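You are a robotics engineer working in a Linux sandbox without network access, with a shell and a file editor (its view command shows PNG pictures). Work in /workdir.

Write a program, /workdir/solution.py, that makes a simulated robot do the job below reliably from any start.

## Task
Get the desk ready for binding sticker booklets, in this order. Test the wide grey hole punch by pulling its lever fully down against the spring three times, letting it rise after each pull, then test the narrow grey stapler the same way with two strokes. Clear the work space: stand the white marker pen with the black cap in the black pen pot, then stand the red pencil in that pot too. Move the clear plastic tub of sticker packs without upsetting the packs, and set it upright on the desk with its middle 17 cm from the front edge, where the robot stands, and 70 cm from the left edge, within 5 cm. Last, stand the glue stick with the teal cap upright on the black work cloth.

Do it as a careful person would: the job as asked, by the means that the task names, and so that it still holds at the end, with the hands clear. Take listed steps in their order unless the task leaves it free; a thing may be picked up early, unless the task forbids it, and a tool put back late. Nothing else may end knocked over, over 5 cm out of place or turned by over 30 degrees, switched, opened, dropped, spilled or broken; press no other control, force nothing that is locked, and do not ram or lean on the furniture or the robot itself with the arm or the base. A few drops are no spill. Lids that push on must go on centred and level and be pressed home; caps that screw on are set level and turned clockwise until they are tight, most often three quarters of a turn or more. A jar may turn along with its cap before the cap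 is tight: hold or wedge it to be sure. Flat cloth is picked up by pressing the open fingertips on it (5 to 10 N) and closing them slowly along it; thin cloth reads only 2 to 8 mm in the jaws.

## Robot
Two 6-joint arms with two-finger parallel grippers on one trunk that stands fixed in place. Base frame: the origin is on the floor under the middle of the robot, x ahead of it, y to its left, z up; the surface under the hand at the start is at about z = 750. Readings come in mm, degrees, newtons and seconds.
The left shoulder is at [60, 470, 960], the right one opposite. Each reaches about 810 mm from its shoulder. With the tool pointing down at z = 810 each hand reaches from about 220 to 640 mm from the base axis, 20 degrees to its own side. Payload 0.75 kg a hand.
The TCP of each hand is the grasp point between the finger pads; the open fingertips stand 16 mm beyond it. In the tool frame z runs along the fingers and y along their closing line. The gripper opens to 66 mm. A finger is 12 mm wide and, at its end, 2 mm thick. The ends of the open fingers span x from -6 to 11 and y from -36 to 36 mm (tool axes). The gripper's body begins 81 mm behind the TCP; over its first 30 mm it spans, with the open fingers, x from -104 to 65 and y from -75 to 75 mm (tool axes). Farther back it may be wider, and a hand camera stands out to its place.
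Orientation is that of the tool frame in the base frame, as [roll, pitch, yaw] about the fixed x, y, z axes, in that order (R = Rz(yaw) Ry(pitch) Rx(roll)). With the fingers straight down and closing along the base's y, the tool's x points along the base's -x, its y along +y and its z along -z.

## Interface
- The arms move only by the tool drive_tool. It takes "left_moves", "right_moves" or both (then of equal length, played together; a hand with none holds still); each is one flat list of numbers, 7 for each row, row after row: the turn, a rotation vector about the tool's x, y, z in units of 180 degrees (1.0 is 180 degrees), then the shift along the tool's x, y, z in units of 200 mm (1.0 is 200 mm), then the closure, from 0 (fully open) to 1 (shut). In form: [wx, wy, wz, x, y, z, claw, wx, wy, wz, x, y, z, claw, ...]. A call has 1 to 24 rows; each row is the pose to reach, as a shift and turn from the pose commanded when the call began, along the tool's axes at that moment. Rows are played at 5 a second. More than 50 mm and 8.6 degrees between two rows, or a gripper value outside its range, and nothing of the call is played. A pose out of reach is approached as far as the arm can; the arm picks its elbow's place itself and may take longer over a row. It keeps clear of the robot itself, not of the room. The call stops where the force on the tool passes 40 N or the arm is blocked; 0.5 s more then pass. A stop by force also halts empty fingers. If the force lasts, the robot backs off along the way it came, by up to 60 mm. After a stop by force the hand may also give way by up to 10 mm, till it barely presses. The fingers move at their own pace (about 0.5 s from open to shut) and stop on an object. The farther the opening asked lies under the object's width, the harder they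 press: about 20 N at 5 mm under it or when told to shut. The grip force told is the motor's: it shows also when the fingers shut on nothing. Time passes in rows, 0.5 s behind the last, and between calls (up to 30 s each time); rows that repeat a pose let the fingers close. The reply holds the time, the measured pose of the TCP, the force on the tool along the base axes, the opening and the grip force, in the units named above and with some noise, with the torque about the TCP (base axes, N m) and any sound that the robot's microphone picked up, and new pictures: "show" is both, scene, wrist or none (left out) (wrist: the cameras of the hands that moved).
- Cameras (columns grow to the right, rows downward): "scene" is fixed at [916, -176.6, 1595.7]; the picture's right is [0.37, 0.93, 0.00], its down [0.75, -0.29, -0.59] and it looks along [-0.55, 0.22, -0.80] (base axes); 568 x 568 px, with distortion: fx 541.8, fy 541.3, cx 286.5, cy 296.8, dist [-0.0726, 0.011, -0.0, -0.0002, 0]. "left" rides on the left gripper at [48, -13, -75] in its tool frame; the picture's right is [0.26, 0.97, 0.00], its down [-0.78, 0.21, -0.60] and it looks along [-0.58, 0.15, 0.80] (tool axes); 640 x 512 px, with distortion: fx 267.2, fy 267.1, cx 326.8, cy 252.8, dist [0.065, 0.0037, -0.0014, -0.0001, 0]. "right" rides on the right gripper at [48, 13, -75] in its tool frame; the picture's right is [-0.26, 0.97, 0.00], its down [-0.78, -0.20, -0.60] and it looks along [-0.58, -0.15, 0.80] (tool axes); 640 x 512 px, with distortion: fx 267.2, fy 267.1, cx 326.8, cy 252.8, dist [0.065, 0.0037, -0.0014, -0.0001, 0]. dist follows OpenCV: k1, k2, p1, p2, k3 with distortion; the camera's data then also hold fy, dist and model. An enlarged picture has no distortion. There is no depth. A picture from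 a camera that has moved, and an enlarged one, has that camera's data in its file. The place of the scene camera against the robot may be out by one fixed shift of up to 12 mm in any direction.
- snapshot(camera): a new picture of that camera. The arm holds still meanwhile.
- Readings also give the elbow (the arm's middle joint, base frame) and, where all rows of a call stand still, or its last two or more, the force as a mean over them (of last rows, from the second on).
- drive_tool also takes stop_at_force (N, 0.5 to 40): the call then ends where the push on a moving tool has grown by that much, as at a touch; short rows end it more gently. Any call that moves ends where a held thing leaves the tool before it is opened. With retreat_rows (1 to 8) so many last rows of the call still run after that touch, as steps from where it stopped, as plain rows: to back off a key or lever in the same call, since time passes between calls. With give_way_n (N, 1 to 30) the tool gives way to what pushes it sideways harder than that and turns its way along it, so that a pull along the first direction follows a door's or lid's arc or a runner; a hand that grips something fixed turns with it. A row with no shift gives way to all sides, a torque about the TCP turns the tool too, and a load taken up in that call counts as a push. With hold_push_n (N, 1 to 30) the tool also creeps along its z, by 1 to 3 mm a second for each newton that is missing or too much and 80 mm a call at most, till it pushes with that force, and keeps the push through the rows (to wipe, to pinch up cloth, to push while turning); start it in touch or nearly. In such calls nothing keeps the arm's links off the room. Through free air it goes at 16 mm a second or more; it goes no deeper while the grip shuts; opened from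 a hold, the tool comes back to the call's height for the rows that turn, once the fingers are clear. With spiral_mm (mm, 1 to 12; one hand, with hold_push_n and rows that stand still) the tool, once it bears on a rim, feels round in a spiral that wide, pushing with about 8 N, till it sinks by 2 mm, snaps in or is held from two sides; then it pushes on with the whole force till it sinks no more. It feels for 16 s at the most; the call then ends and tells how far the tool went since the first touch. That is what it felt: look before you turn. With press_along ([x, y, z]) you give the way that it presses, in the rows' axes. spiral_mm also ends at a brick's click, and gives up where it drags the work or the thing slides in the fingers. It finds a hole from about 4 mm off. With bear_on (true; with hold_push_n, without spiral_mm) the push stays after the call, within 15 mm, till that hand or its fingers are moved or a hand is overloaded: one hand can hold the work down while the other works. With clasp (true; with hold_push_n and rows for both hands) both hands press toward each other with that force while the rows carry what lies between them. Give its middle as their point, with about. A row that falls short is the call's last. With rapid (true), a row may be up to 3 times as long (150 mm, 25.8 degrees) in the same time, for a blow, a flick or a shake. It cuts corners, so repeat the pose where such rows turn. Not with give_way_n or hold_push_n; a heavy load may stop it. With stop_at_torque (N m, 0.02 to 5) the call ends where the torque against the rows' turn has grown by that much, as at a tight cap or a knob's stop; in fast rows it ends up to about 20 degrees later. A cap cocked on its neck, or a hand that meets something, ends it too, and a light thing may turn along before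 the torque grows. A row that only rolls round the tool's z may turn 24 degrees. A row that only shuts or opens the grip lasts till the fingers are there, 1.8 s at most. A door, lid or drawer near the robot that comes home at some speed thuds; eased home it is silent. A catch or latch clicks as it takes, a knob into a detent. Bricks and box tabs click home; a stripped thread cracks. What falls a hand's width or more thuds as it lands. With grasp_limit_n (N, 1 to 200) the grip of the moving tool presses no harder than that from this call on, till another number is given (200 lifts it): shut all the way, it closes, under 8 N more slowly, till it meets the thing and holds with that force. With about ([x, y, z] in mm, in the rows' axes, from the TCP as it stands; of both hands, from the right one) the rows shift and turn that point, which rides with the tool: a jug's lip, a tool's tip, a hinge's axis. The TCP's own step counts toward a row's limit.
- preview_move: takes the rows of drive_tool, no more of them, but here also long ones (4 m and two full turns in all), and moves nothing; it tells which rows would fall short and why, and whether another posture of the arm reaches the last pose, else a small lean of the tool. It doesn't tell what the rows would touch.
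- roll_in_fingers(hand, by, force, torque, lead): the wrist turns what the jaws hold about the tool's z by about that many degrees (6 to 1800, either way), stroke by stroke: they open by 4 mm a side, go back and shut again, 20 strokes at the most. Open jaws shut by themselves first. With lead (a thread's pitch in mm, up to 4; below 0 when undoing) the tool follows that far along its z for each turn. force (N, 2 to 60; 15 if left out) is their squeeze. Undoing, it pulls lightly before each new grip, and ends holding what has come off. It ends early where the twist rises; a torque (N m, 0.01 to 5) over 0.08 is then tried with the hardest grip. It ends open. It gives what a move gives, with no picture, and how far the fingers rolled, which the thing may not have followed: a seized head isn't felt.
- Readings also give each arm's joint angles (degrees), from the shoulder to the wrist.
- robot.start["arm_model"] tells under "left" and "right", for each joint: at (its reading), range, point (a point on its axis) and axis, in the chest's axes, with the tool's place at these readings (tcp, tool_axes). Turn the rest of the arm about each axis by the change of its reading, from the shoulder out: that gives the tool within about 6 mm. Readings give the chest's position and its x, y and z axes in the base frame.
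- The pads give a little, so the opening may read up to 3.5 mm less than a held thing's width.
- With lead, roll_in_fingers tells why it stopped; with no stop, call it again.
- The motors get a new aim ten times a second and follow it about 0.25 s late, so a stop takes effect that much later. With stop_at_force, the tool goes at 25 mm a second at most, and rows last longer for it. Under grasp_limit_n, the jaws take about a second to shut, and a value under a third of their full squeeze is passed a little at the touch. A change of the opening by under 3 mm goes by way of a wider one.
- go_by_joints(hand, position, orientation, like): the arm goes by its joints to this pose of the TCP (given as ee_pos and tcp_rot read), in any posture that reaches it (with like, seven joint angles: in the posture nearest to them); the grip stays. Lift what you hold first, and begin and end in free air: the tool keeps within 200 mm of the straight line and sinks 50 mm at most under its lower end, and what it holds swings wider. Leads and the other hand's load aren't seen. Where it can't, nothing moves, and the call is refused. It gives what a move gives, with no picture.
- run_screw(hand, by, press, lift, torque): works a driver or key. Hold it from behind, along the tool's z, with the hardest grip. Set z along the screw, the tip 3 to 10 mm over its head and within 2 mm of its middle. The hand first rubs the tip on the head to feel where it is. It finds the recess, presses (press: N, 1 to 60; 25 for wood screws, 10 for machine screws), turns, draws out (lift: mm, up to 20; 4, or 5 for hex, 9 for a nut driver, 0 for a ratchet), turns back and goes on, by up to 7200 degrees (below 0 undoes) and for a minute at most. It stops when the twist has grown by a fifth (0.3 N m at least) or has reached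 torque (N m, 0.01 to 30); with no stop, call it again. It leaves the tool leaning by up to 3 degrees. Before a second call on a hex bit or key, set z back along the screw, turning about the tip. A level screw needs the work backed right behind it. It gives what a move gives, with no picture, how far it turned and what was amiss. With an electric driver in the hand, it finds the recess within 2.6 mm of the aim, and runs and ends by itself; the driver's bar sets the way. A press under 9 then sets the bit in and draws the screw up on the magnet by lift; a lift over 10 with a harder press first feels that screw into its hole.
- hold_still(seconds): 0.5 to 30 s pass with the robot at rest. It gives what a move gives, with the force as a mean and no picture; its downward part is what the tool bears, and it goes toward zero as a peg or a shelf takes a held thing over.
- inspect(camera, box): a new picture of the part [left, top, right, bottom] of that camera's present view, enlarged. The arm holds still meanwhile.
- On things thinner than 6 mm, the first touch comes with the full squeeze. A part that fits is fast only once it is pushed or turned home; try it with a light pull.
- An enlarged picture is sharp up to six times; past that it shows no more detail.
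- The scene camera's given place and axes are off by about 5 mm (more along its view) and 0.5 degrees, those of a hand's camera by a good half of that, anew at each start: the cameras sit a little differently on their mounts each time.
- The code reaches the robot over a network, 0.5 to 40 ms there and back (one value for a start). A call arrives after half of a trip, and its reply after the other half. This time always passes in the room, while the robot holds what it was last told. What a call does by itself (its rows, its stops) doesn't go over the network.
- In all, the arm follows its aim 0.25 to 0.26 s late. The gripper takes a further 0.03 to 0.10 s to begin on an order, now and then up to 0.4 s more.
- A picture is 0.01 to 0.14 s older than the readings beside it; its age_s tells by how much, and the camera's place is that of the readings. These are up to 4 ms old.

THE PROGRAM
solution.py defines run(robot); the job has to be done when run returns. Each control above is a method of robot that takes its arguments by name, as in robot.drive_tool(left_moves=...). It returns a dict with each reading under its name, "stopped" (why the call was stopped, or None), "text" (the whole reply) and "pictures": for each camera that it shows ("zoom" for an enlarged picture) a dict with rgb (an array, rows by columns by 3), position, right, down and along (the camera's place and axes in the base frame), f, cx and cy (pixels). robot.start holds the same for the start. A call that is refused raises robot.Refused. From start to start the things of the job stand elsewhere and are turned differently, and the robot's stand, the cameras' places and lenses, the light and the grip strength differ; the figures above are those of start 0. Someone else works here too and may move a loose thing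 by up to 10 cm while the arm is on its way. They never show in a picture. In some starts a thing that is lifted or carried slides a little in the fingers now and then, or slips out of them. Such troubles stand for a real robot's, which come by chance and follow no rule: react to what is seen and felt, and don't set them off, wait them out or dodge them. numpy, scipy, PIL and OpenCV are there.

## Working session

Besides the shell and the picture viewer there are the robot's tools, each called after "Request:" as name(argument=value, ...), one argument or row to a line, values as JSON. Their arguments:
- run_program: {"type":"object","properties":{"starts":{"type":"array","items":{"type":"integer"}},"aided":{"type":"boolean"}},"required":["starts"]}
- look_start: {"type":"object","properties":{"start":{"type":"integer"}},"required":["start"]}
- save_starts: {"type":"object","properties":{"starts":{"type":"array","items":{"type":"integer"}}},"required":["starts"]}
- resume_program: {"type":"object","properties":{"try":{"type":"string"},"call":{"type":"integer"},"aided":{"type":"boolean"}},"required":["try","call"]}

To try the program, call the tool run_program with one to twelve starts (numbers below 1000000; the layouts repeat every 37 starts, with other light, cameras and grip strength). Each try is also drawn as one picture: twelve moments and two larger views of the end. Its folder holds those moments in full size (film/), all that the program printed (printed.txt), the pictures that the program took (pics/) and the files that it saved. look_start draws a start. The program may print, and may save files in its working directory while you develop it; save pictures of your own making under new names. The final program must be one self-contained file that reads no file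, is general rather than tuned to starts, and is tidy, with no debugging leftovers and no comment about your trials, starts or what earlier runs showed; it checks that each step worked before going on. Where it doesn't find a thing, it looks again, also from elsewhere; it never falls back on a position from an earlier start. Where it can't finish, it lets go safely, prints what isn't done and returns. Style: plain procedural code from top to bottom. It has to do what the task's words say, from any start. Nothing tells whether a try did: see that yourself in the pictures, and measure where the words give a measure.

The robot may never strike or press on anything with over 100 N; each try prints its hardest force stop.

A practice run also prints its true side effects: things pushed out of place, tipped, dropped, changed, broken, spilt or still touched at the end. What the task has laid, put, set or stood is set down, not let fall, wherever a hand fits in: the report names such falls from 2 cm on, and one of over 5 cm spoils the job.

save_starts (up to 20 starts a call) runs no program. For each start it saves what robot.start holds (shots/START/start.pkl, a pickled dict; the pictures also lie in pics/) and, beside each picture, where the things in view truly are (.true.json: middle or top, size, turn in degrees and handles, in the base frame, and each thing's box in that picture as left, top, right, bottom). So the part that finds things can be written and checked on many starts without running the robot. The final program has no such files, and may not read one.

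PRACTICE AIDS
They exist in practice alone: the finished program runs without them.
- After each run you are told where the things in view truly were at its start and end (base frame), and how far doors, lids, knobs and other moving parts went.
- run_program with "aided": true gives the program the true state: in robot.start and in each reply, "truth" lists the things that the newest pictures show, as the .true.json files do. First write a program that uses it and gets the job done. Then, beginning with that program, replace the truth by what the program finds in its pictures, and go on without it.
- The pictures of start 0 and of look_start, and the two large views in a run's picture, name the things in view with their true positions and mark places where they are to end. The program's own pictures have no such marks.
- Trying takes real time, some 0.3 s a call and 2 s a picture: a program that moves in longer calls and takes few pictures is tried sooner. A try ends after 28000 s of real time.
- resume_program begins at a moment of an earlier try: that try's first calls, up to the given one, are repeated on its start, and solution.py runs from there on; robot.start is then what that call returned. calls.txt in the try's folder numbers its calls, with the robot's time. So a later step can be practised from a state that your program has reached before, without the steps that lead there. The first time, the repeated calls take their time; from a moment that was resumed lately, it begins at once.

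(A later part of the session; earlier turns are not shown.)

View /workdir/viz/a.png

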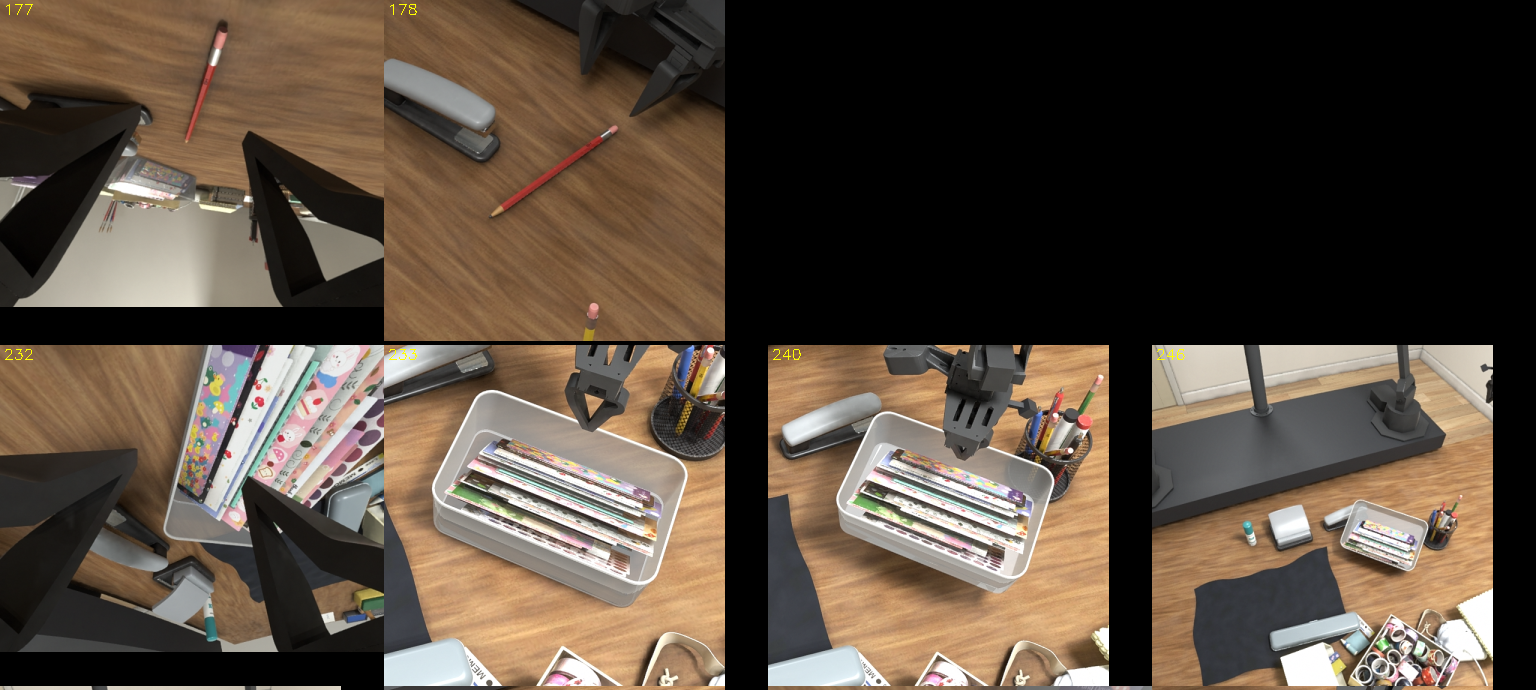

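```bash
cd /workdir; wc -l dev/parts/*; cat dev/parts/10_geometry.py dev/parts/20_clearance.py
```

```text
  140 dev/parts/10_geometry.py
   68 dev/parts/20_clearance.py
  187 dev/parts/30_motion.py
  210 dev/parts/40_pictures.py
  208 dev/parts/50_finding.py
  123 dev/parts/55_survey.py
   61 dev/parts/60_levers.py
   99 dev/parts/65_holding.py
  353 dev/parts/70_rods.py
  178 dev/parts/80_tub.py
  107 dev/parts/85_glue.py
   36 dev/parts/90_run.py
 1770 total
"""Get the desk ready for binding sticker booklets.

The arms' readings and the cameras' places are first calibrated against each other by the grain of the desk.
Every thing is then found by fitting a small colour model to the pictures, just before it is handled, and every
step is checked before the next one begins. Lengths are in mm, angles in degrees, poses are 4 x 4 matrices.
"""
from functools import partial
from itertools import product

import cv2
import numpy as np
from scipy.ndimage import grey_erosion, uniform_filter1d
from scipy.optimize import least_squares
from scipy.spatial.transform import Rotation

DESK = 750.0
UP = np.array([0.0, 0.0, 1.0])
SIDE = {"left": -1, "right": 1}
OTHER = {"left": "right", "right": "left"}
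UPPER_ARM = np.array([60.0, 0.0, 300.0])
FOREARM = 300.0
HAND_LENGTH = 199.6
FULL_OPENING = 66.0
JOINT_LOW = np.array([-120, -95, 8, -168, 10, -169])
JOINT_HIGH = np.array([120, 65, 168, 168, 120, 169])
STRETCHED = 58.0


# ------------------------------------------------------------------------------------------------ geometry

def turn_y(angle):
    c, s = np.cos(np.radians(angle)), np.sin(np.radians(angle))
    return np.array([[c, 0, s], [0, 1, 0], [-s, 0, c]])


def turn_z(angle):
    c, s = np.cos(np.radians(angle)), np.sin(np.radians(angle))
    return np.array([[c, -s, 0], [s, c, 0], [0, 0, 1]])


def frame(position=(0, 0, 0), axes=np.eye(3)):
    pose = np.eye(4)
    pose[:3, :3], pose[:3, 3] = axes, position
    return pose


def twist(six):
    """The pose given by a rotation vector and a shift."""
    return frame(six[3:], cv2.Rodrigues(np.radians(six[:3]))[0])


def shifted(pose, shift):
    return frame(shift) @ pose


def place(pose, points):
    return np.asarray(points, float) @ pose[:3, :3].T + pose[:3, 3]


def unit(vector):
    return vector / np.maximum(np.linalg.norm(vector, axis=-1, keepdims=True), 1e-9)


def heading(vector):
    return np.degrees(np.arctan2(vector[1], vector[0]))


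def angle_between(a, b):
    return np.degrees(np.arccos(np.clip(unit(a) @ unit(b), -1, 1)))


def difference(a, b):
    """The rotation vector and the shift that lead from pose a to pose b, along the axes of a."""
    step = np.linalg.inv(a) @ b
    return Rotation.from_matrix(step[:3, :3]).as_rotvec(degrees=True), step[:3, 3]


def between(a, b, shift_step, turn_step):
    """Evenly spaced poses on the straight way from a (left out) to b."""
    turn, shift = difference(a, b)
    count = int(max(np.linalg.norm(shift) / shift_step, np.linalg.norm(turn) / turn_step)) + 1
    return [a @ twist(np.r_[turn, shift] * k / count) for k in range(1, count + 1)]


def pointing(azimuth, lean, roll):
    """Tool axes with the fingers leaning from straight down toward the azimuth."""
    return turn_z(azimuth) @ turn_y(180 - lean) @ turn_z(roll)


def shoulder(hand):
    return np.array([60.0, -470.0 * SIDE[hand], 960.0])


def elbow(hand, joints):
    return shoulder(hand) + turn_z(SIDE[hand] * joints[0]) @ turn_y(joints[1]) @ UPPER_ARM


def tool_at(hand, joints):
    side = SIDE[hand]
    forearm = turn_z(side * joints[0]) @ turn_y(joints[1] + joints[2])
    axes = forearm @ turn_z(side * joints[3]) @ turn_y(joints[4]) @ turn_z(side * joints[5])
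    return frame(elbow(hand, joints) + FOREARM * forearm[:, 2] + HAND_LENGTH * axes[:, 2], axes)


def solve_joints(hand, pose):
    """The elbow-up joint angles for a tool pose; a pose out of reach gives a stretched arm."""
    side, upper = SIDE[hand], np.linalg.norm(UPPER_ARM)
    wrist = pose[:3, 3] - HAND_LENGTH * pose[:3, 2] - shoulder(hand)
    reach = np.clip(np.linalg.norm(wrist), 20, upper + FOREARM - 1e-6)
    bend = np.degrees(np.arccos((reach ** 2 - upper ** 2 - FOREARM ** 2) / (2 * upper * FOREARM)))
    rise = np.degrees(np.arccos((reach ** 2 + upper ** 2 - FOREARM ** 2) / (2 * upper * reach)))
    pitch = heading([wrist[2], np.hypot(wrist[0], wrist[1])]) - rise
    crank = heading(UPPER_ARM[[2, 0]])
    rest = (turn_z(heading(wrist)) @ turn_y(pitch + bend)).T @ pose[:3, :3]
    return np.array([side * heading(wrist), pitch - crank, bend + crank, side * heading(rest[:2, 2]),
                     np.degrees(np.arccos(np.clip(rest[2, 2], -1, 1))), side * heading([-rest[2, 0], rest[2, 1]])])


def reach_joints(hand, pose):
    """The joint angles for a pose that lies well within the arm's range, or None."""
    joints = solve_joints(hand, pose)
    usable = (joints > JOINT_LOW).all() and (joints < JOINT_HIGH).all() and joints[2] > 28
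    return joints if usable else None


def straight_way(hand, poses, step=20.0):
    """The joint angles along straight lines through the poses, or None where the arm cannot follow them."""
    way = [solve_joints(hand, poses[0])]
    for a, b in zip(poses, poses[1:]):
        for pose in between(a, b, step, step / 4):
            joints = reach_joints(hand, pose)
            if joints is None or np.abs(joints - way[-1]).max() > 30:
                return None
            way.append(joints)
    return way


def joint_way(a, b):
    count = int(np.abs((b - a) / [3, 3, 3, 6, 6, 7]).max()) + 1
    return [a + (b - a) * k / count for k in range(count + 1)]


# ----------------------------------------------------------------------------------------------- clearance

# Spheres (x, y, z, radius) in the tool's frame. A finger's y counts outward from its pad.
FINGER_BALLS = np.array([[2.5 + side * spread, radius, 16 - depth, radius] for side in (-1, 1)
                         for depth, radius, spread in ((2.5, 2.5, 6), (8, 3.5, 5), (15, 5, 5), (24, 7, 5.5),
                                                       (35, 9.5, 6), (49, 12.5, 7), (68, 15, 8))])
HAND_BALLS = np.array([[x, y, -96, 20] for x in (-12, 12) for y in (-56, -28, 0, 28, 56)]
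                      + [[50, 13, -86, 15], [50, -13, -86, 15], [28, 0, -108, 18], [-45, 0, -110, 24],
                         [-86, 10, -114, 27], [-86, -10, -114, 27], [0, 0, -130, 36], [0, 0, -165, 32],
                         [0, 0, -200, 34]], float)
# Upright blocks: x, y, yaw, half length, half width, rounding added all round, height of the top.
ROBOT_BLOCKS = [(0, 0, 0, 165, 592, 0, 835), (60, 470, 0, 0, 0, 85, 985), (60, -470, 0, 0, 0, 85, 985)]
UNSURVEYED = (620, 100, 0, 210, 500, 0, DESK + 180)


def carry_balls(pose, balls):
    return np.c_[place(pose, balls[:, :3]), balls[:, 3]]


def finger_balls(opening):
    one = FINGER_BALLS + [0, opening / 2, 0, 0]
    return np.r_[one, one * [1, -1, 1, 1]]


def rod_balls(a, b, radius):
    count = int(np.linalg.norm(np.subtract(b, a)) / radius / 1.5) + 2
    return np.c_[np.linspace(a, b, count), np.full(count, radius)]


def arm_balls(hand, joints, opening):
    """Spheres round the fingers, the hand and the forearm."""
    pose = tool_at(hand, joints)
    forearm = rod_balls(pose[:3, 3] - HAND_LENGTH * pose[:3, 2], elbow(hand, joints), 36)
    return np.r_[carry_balls(pose, np.r_[finger_balls(opening), HAND_BALLS]), forearm]


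def block_gaps(balls, blocks):
    """How far each sphere stays from the nearest block."""
    x, y, yaw, length, width, rounding, top = np.array(blocks, float).T[:, :, None]
    dx, dy, c, s = balls[:, 0] - x, balls[:, 1] - y, np.cos(np.radians(yaw)), np.sin(np.radians(yaw))
    aside = np.hypot(np.maximum(np.abs(c * dx + s * dy) - length, 0), np.maximum(np.abs(c * dy - s * dx) - width, 0))
    aside, above = aside - rounding, balls[:, 2] - top
    outside = np.hypot(np.maximum(aside, 0), np.maximum(above, 0)) + np.minimum(np.maximum(aside, above), 0)
    return outside.min(0) - balls[:, 3]


def ball_gap(a, b):
    return (np.linalg.norm(a[:, None, :3] - b[None, :, :3], axis=-1) - a[:, None, 3] - b[None, :, 3]).min()


def blocks_but(job, *names):
    """The robot's stand and the things on the desk as last seen, without the named ones."""
    return ROBOT_BLOCKS + job["keep_out"] + [thing["block"] for name, thing in job["things"].items() if name not in names]


def way_gaps(job, hand, way, load=None):
    """The clearance of the arm and its load from the desk, the things and the other arm along a way."""
    other = arm_balls(OTHER[hand], true_joints(job, OTHER[hand]), FULL_OPENING) + [0, 0, 0, 20]
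    blocks, gaps = blocks_but(job), []
    for joints in way:
        balls = arm_balls(hand, joints, opening_of(job, hand))
        if load is not None:
            balls = np.r_[balls, carry_balls(tool_at(hand, joints), load)]
        gaps.append(min(block_gaps(balls, blocks).min(), (balls[:, 2] - balls[:, 3]).min() - DESK,
                        ball_gap(balls, other)))
    return np.array(gaps)
```

```bash
cd /workdir; cat dev/parts/30_motion.py dev/parts/40_pictures.py
```

```text
# -------------------------------------------------------------------------------------------------- motion

STICTION = np.array([0.1, 0.75, 0.3, 0.12, 0.2, 0.22])
SOFTNESS = np.array([0.2, 0.2, 0.2, 0.65, 0.65, 0.65])  # degrees that each joint yields to one newton metre
TOUCH = 13.0  # newtons: more than friction alone shows while the tool goes down


def new_job(robot):
    job = {"robot": robot, "reading": robot.start, "things": {}, "scene_error": np.zeros(6), "wood": {},
           "last_view": {}, "grip": None, "keep_out": [UNSURVEYED], "tub_front": np.array([-1.0, 0, 0]), "strokes": {}, "potted": {}}
    for hand in SIDE:
        job[hand] = {"aim": read_pose(job, hand), "closure": 0.0, "direction": np.zeros(6),
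                     "lag": {1: -STICTION, -1: STICTION}, "weight": 0.0,
                     "offsets": np.zeros(6), "mount_error": np.zeros(6), "base_error": np.zeros(3)}
    return job


def read_pose(job, hand):
    axes = Rotation.from_euler("xyz", job["reading"][hand + "_tcp_rot"], degrees=True).as_matrix()
    return frame(job["reading"][hand + "_ee_pos"], axes)


def read_joints(job, hand):
    return solve_joints(hand, read_pose(job, hand))


def as_true(job, hand, joints):
    """The joint angles of a faultless arm that would stand where this arm does when it reads these."""
    return solve_joints(hand, shifted(tool_at(hand, joints + job[hand]["offsets"]), job[hand]["base_error"]))


def as_read(job, hand, joints):
    return solve_joints(hand, shifted(tool_at(hand, joints), -job[hand]["base_error"])) - job[hand]["offsets"]


def true_joints(job, hand):
    return as_true(job, hand, read_joints(job, hand))


def true_pose(job, hand):
    return tool_at(hand, true_joints(job, hand))


def opening_of(job, hand):
    return job["reading"][hand + "_gripper_width"]


def play(job, hand, aims, **options):
    """Command these tool poses, in rows and calls of the allowed size. Gives why it was stopped, or None."""
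    arm = job[hand]
    poses = [pose for a, b in zip([arm["aim"]] + aims, aims) for pose in between(a, b, 48, 8.3)]
    calls = -(-len(poses) // 24)
    for part in np.array_split(np.array(poses), calls):
        rows = []
        for pose in part:
            turn, shift = difference(arm["aim"], pose)
            rows += [*(turn / 180), *(shift / 200), arm["closure"]]
        job["reading"] = job["robot"].drive_tool(**{hand + "_moves": [float(v) for v in rows]}, **options)
        arm["aim"] = part[-1]
        if job["reading"]["stopped"]:
            arm["aim"], arm["direction"] = read_pose(job, hand), np.zeros(6)
            arm["lag"] = {1: -STICTION, -1: STICTION}
            return job["reading"]["stopped"]
    return None


def yielding(hand, joints):
    """How far the joints give way to one newton that pushes the tool up."""
    rises = [tool_at(hand, joints + step)[2, 3] - tool_at(hand, joints)[2, 3] for step in np.eye(6)]
    return SOFTNESS * np.degrees(rises) / 1000


def follow(job, hand, way, learn=True, push=0.0, **options):
    """Drive along true joint angles, aiming each joint ahead by the lag that friction gives it in its direction.

    The aim also leads by what it takes to bear the weight in the hand, and to end up pressing down with the push.
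    """
    arm = job[hand]
    before = read_joints(job, hand)
    way = np.array([as_read(job, hand, joints) for joints in way])
    way = np.r_[way[:-1], [0.3 * way[-2] + 0.7 * way[-1]], way[-1:]]
    leads = [(arm["weight"] - push * k / (len(way) - 1)) * yielding(hand, joints) for k, joints in enumerate(way)]
    lag, aims = before - solve_joints(hand, arm["aim"]) + leads[0], []
    for k in range(1, len(way)):
        step = way[k] - way[k - 1]
        arm["direction"] = np.where(np.abs(step) > 0.012, np.sign(step), arm["direction"])
        lag = np.where(np.abs(step) > 0.012, np.where(step > 0, arm["lag"][1], arm["lag"][-1]), lag)
        if k == 1:
            aims.append(way[0] - lag + leads[0])
        aims.append(way[k] - lag + leads[k])
    stopped = play(job, hand, [tool_at(hand, joints) for joints in aims + aims[-1:]], **options)
    if learn and not stopped:
        now = read_joints(job, hand)
        stuck = (np.abs(now - before) < 0.03) & (np.abs(way[-1] - now) > 0.08)
        seen = np.clip(now - aims[-1] + leads[-1] - 0.12 * stuck * arm["direction"], -3.5, 3.5)
        lags = {sign: np.where(arm["direction"] == sign, seen, arm["lag"][sign]) for sign in (1, -1)}
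        width = np.clip(lags[-1] - lags[1], 0.5 * STICTION, 2.8 * STICTION + 0.2)
        arm["lag"] = {1: np.where(arm["direction"] < 0, lags[-1] - width, lags[1]),
                      -1: np.where(arm["direction"] < 0, lags[-1], lags[1] + width)}
    return stopped


def settle(job, hand, goal, within):
    """Correct the tool until it truly lies this near the goal. It gives up where something holds the tool back."""
    lag, last_miss = job[hand]["lag"], np.inf
    for _ in range(6):
        turn, miss = (np.linalg.norm(part) for part in difference(true_pose(job, hand), goal))
        if miss < within and turn < within / 2:
            return
        if miss > max(7, 0.8 * last_miss) or follow(job, hand, [true_joints(job, hand), solve_joints(hand, goal)]):
            job[hand]["lag"] = lag
            return
        last_miss = miss


def move(job, hand, goal, within=None, step=20.0, **options):
    """Move the tool along a straight line."""
    way = straight_way(hand, [true_pose(job, hand), goal], step)
    if way is None:
        way = joint_way(true_joints(job, hand), solve_joints(hand, goal))
    stopped = follow(job, hand, way, **options)
    if within and not stopped:
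        settle(job, hand, goal, within)
    return stopped


def above(hand, pose, height):
    """The joint angles for the pose raised by this much, drawn in toward the shoulder as far as need be."""
    inward = unit((shoulder(hand) - pose[:3, 3]) * [1, 1, 0])
    for back in range(0, int(height) + 1, 20):
        joints = reach_joints(hand, shifted(pose, height * UP + back * inward))
        if joints is not None:
            return joints
    return solve_joints(hand, pose)


def travel(job, hand, goal, load=None, within=None):
    """Go to a pose through free air, as low as keeps the arm and its load clear of everything."""
    start, end, best = true_joints(job, hand), solve_joints(hand, goal), None
    heights = (0, 40, 90, 150, 220, 300)
    for first, last in sorted(((a, b) for a in heights for b in heights), key=sum):
        corners = [start, above(hand, tool_at(hand, start), first), above(hand, goal, last), end]
        way = [start] + [q for a, b in zip(corners, corners[1:]) if np.abs(a - b).max() > 1e-3
                         for q in joint_way(a, b)[1:]] + [end]
        gaps = way_gaps(job, hand, way, load)
        along = np.r_[0, np.cumsum(np.abs(np.diff(way, axis=0)).max(1))]
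        wanted = np.minimum(30, np.minimum(gaps[0] - 3 + along / 2, gaps[-1] - 3 + (along[-1] - along) / 2))
        shortfall = (wanted - gaps).max()
        if best is None or shortfall < best[0]:
            best = shortfall, way[:-1] if len(way) > 2 else way
        if shortfall <= 0:
            break
    if best[0] > 22:
        raise RuntimeError(f"the {hand} arm has no clear way")
    if follow(job, hand, best[1]):
        raise RuntimeError(f"the {hand} arm was stopped on its way")
    if within:
        settle(job, hand, goal, within)


def bearing(job, hand):
    """The upward force on the tool, with the joints' friction in it."""
    return job["reading"][hand + "_ft_force"][2]


def ease_off(job, hand):
    """Where the tool presses down harder than a touch, raise its aim by as much."""
    if bearing(job, hand) > TOUCH:
        aim = solve_joints(hand, job[hand]["aim"])
        play(job, hand, [tool_at(hand, aim + (bearing(job, hand) - TOUCH + 3) * yielding(hand, aim))] * 2)


def touch_down(job, hand, goal):
    """Lower the tool in short steps until it is at the goal or bears on something."""
    for pose in between(true_pose(job, hand), goal, 7, 5):
        if bearing(job, hand) > TOUCH or move(job, hand, pose, step=3.0, learn=False):
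            break
    ease_off(job, hand)


def set_fingers(job, hand, opening):
    """Open or shut the fingers; a stop halts them, so they are then told again."""
    job[hand]["closure"] = float(np.clip(1 - opening / FULL_OPENING, 0, 1))
    if play(job, hand, [job[hand]["aim"]] * 3):
        play(job, hand, [job[hand]["aim"]] * 3)


# ------------------------------------------------------------------------------------------------ pictures

WOOD_TINT = np.array([0.29, 0.36])


def eye_pose(job, view):
    """The calibrated pose of the camera that took a picture."""
    if view["camera"] == "scene":
        return view["told_eye"] @ twist(job["scene_error"])
    hand, arm = view["camera"], job[view["camera"]]
    mount = np.linalg.inv(tool_at(hand, view["joints"][hand])) @ view["told_eye"]
    tool = shifted(tool_at(hand, view["joints"][hand] + arm["offsets"]), arm["base_error"])
    return tool @ mount @ twist(arm["mount_error"])


def make_view(job, camera, picture):
    view = {"camera": camera, "rgb": np.asarray(picture["rgb"]),
            "lens": np.array([[picture["f"], 0, picture["cx"]], [0, picture.get("fy", picture["f"]), picture["cy"]],
                              [0, 0, 1]]),
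            "dist": np.array(picture.get("dist", np.zeros(5)), float),
            "told_eye": frame(picture["position"], Rotation.from_matrix(
                np.transpose([picture["right"], picture["down"], picture["along"]])).as_matrix()),
            "joints": {hand: read_joints(job, hand) for hand in SIDE},
            "openings": {hand: opening_of(job, hand) for hand in SIDE}}
    view["eye"] = eye_pose(job, view)
    view["colours"] = colour_maps(job, view)
    view["open"] = unblocked(job, view)
    return view


def look(job, camera):
    view = make_view(job, camera, job["robot"].snapshot(camera=camera)["pictures"][camera])
    job["last_view"][camera] = view
    return view


def zoom(job, camera, point, radius):
    """An enlarged picture of the surroundings of a point; None if the camera does not see it."""
    last = job["last_view"][camera]
    height, width = last["rgb"].shape[:2]
    (u, v), depth = project(last, point), (point - last["eye"][:3, 3]) @ last["eye"][:3, 2]
    if depth < 50 or not (0 < u < width and 0 < v < height):
        return None
    half = int(np.clip(last["lens"][0, 0] * radius / depth, height / 12, height / 2 - 2))
    u, v = int(np.clip(u, half, width - half)), int(np.clip(v, half, height - half))
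    reply = job["robot"].inspect(camera=camera, box=[u - half, v - half, u + half, v + half])
    return make_view(job, camera, reply["pictures"]["zoom"])


def project(view, points):
    """The pixels of points in the base frame; points behind the camera fall far outside the picture."""
    x, y, z = np.moveaxis((np.asarray(points, float) - view["eye"][:3, 3]) @ view["eye"][:3, :3], -1, 0)
    k1, k2, p1, p2, _ = view["dist"]
    ahead = z > 0.35 * np.hypot(x, y)
    x, y = x / np.where(ahead, z, 1e9), y / np.where(ahead, z, 1e9)
    r2 = x * x + y * y
    scale = 1 + k1 * r2 + k2 * r2 * r2
    u = view["lens"][0, 0] * (x * scale + 2 * p1 * x * y + p2 * (r2 + 2 * x * x)) + view["lens"][0, 2]
    v = view["lens"][1, 1] * (y * scale + p1 * (r2 + 2 * y * y) + 2 * p2 * x * y) + view["lens"][1, 2]
    return np.where(ahead[..., None], np.stack([u, v], -1), -9999)


def sample(image, pixels):
    grid = np.float32(pixels if pixels.ndim == 3 else pixels[None])
    values = cv2.remap(image, grid[..., 0], grid[..., 1], cv2.INTER_LINEAR)
    return values if pixels.ndim == 3 else values[0]


def level_grid(xs, ys, z):
    return np.stack(np.broadcast_arrays(xs[:, None], ys[None, :], z), -1).astype(float)


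def ramp(values, low, high):
    return np.clip((values - low) / (high - low), 0, 1)


def colour_maps(job, view):
    """How much each pixel is of each colour, judged against the desk's wood in the same picture."""
    logs = np.log(cv2.GaussianBlur(np.float32(view["rgb"]), (0, 0), 0.6) + 6)
    a, b, level = logs[..., 0] - logs[..., 1], logs[..., 1] - logs[..., 2], logs.mean(-1)
    wood = job["wood"].get(view["camera"], np.r_[WOOD_TINT, 4.6])
    for spread in (0.17, 0.1):
        like = (np.abs(a - wood[0]) < spread) & (np.abs(b - wood[1]) < spread)
        if like.mean() > 0.05:
            wood = np.array([np.median(a[like]), np.median(b[like]), np.median(level[like])])
    job["wood"][view["camera"]] = wood
    a, b, level = a - wood[0], b - wood[1], level - wood[2]
    greyness = -(a * WOOD_TINT[0] + b * WOOD_TINT[1]) / (WOOD_TINT @ WOOD_TINT)
    redness = (a * WOOD_TINT[1] - b * WOOD_TINT[0]) / np.linalg.norm(WOOD_TINT)
    grey = ramp(greyness, 0.45, 0.8) * ramp(greyness, 1.7, 1.35) * ramp(np.abs(redness), 0.25, 0.15)
    maps = {"wood": ramp(greyness, 0.7, 0.35) * ramp(greyness, -0.8, -0.5) * ramp(np.abs(redness), 0.2, 0.1),
            "light": grey * ramp(level, -0.15, 0.25), "white": grey * ramp(level, 0.2, 0.65),
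            "dark": np.maximum(grey * ramp(level, 0.0, -0.4), ramp(level, -0.9, -1.3)),
            "red": ramp(redness, 0.12, 0.35) * ramp(greyness, 0.9, 0.6), "level": level,
            "bright": ramp(level, -0.1, 1.0) * ramp(greyness, 0.3, 0.7),
            "teal": ramp(a, -0.55, -0.85) * ramp(np.abs(b + 0.36), 0.3, 0.18), "blue": ramp(b, -0.6, -0.85),
            "green": ramp(a, -0.4, -0.55) * ramp(b, -0.2, 0), "yellow": ramp(b, 0.3, 0.6) * ramp(a, -0.4, -0.25)}
    return {name: np.float32(image) for name, image in {**maps, "logs": logs}.items()}


def unblocked(job, view):
    """1 where a picture shows neither the arms nor the camera's own fingers."""
    mask = np.ones(view["rgb"].shape[:2], np.float32)
    for hand in SIDE:
        joints, opening = as_true(job, hand, view["joints"][hand]), view["openings"][hand]
        if hand == view["camera"]:
            wedge = np.array([[x * half, opening / 2 + y, z] for x in (-1, 1) for z, half, reach in
                              ((19, 9, 6), (-20, 14, 26), (-38, 18, 60), (-72, 24, 70)) for y in (-3, reach)])
            for sign in (-1, 1):
                rays = place(np.linalg.inv(view["eye"]) @ tool_at(hand, joints), wedge * [1, sign, 1])
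                pixels = rays[:, :2] / np.maximum(rays[:, 2:], 2) * view["lens"][0, 0] + view["lens"][:2, 2]
                cv2.fillConvexPoly(mask, cv2.convexHull(np.int32(np.clip(pixels, -2e4, 2e4))), 0)
        else:
            balls = np.r_[arm_balls(hand, joints, opening), rod_balls(shoulder(hand), elbow(hand, joints), 36)]
            depths = (balls[:, :3] - view["eye"][:3, 3]) @ view["eye"][:3, 2]
            for pixel, radius, depth in zip(project(view, balls[:, :3]), balls[:, 3], depths):
                if pixel[0] > -9000:
                    cv2.circle(mask, np.int32(pixel), int(view["lens"][0, 0] * (1.2 * radius + 2) / depth), 0, -1)
    return mask


def gather(views, colour, points):
    """The mean colour value of points over the views that show them, and how many views do."""
    total, count = 0, 0
    for view in views:
        pixels = project(view, points)
        shown = sample(view["open"], pixels)
        total, count = total + shown * sample(view["colours"][colour], pixels), count + shown
    return total / np.maximum(count, 1), count


# --------------------------------------------------------------------------------------------- calibration

GRAIN_STEP = 1.5
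GRAIN_XS, GRAIN_YS = np.arange(80, 900, GRAIN_STEP), np.arange(-850, 950, GRAIN_STEP)


def grain(view):
    """The desk's grain seen from above, and where the picture shows it."""
    pixels = project(view, level_grid(GRAIN_XS, GRAIN_YS, DESK))
    wood = cv2.erode(np.float32(sample(view["colours"]["wood"] * view["open"], pixels) > 0.7), np.ones((3, 3)))
    level = sample(view["colours"]["level"], pixels)
    mean = cv2.GaussianBlur(level * wood, (0, 0), 4) / (cv2.GaussianBlur(wood, (0, 0), 4) + 1e-3)
    return cv2.GaussianBlur(np.clip(level - mean, -0.15, 0.15) * wood, (0, 0), 0.7), wood


def sight_lines(view, points):
    return unit(place(np.linalg.inv(view["eye"]), points))


def match_grain(scene, view, reach):
    """Pairs of sight lines, of the scene camera and of a hand's camera, to the same spots of the grain."""
    (known, known_wood), (seen, seen_wood), half = grain(scene), grain(view), 14
    margin, size = half + reach, (2 * half + 1, 2 * half + 1)
    usable = (cv2.blur(seen_wood, size) > 0.85) & (cv2.blur(known_wood, size) > 0.5)
    spots = np.argwhere(usable[margin:-margin - 1:9, margin:-margin - 1:9]) * 9 + margin
    pairs = []
    for i, j in np.random.default_rng(0).permutation(spots)[:150]:
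        fit = cv2.matchTemplate(known[i - margin:i + margin + 1, j - margin:j + margin + 1],
                                seen[i - half:i + half + 1, j - half:j + half + 1], cv2.TM_CCOEFF_NORMED)
        _, peak, _, (c, r) = cv2.minMaxLoc(fit)
        if peak > 0.65 and 0 < r < 2 * reach and 0 < c < 2 * reach:
            low, high = np.array([fit[r - 1, c], fit[r, c - 1]]), np.array([fit[r + 1, c], fit[r, c + 1]])
            shift = np.array([r, c]) - reach + 0.5 * (low - high) / (low - 2 * peak + high - 1e-9)
            spot = np.array([GRAIN_XS[i], GRAIN_YS[j], DESK])
            pairs.append([spot + np.r_[shift * GRAIN_STEP, 0], spot])
    pairs = np.reshape(pairs, (-1, 2, 3))
    return sight_lines(scene, pairs[:, 0]), sight_lines(view, pairs[:, 1])


def set_errors(job, errors):
    job["scene_error"] = errors[:6]
    for hand, own in zip(SIDE, np.split(errors[6:], 2)):
        job[hand]["offsets"], job[hand]["mount_error"], job[hand]["base_error"] = np.split(own, [6, 12])


def mismatch(job, scene, view, pairs):
    """By how many thousandths of a radian the hand camera's sight lines miss the spots."""
    eye = eye_pose(job, scene)
    rays = pairs[0] @ eye[:3, :3].T
    spots = eye[:3, 3] + rays * (DESK - eye[2, 3]) / rays[:, 2:]
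    return 1000 * (unit(place(np.linalg.inv(eye_pose(job, view)), spots)) - pairs[1])


def calibrate(job, scene, views):
    """Fit the joints' offsets and the cameras' errors so that all pictures agree on the desk's grain."""
    spread = np.r_[0.5, 0.5, 0.5, 11, 11, 11,
                   np.tile([1, 0.5, 0.6, 3.5, 2, 2.5, 0.3, 0.3, 0.3, 2.5, 2.5, 3.5, 4, 4, 3], 2)]

    def residuals(errors, matches, scale):
        set_errors(job, errors * spread)
        misses = [mismatch(job, scene, view, pairs) / scale for view, pairs in matches]
        return np.concatenate([(miss / (1 + (miss ** 2).sum(1, keepdims=True)) ** 0.42).ravel() * 0.5
                               for miss in misses] + [errors])

    errors = np.zeros(len(spread))
    for reach, scales in ((45, (60, 15, 5)), (12, (8, 2.5)), (4, (2,))):
        matches = [(view, match_grain(scene, view, reach)) for view in views]
        for scale in scales:
            errors = least_squares(residuals, errors, args=(matches, scale), max_nfev=25, ftol=1e-4).x
        set_errors(job, errors * spread)
        for view in [scene] + views:
            view["eye"] = eye_pose(job, view)
    for view in [scene] + views:
        view["open"] = unblocked(job, view)
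    agreed = [view["camera"] for view, pairs in matches
              if (np.linalg.norm(mismatch(job, scene, view, pairs), axis=1) < 5).sum() >= 15]
    return all(agreed.count(hand) >= 3 for hand in SIDE)
```

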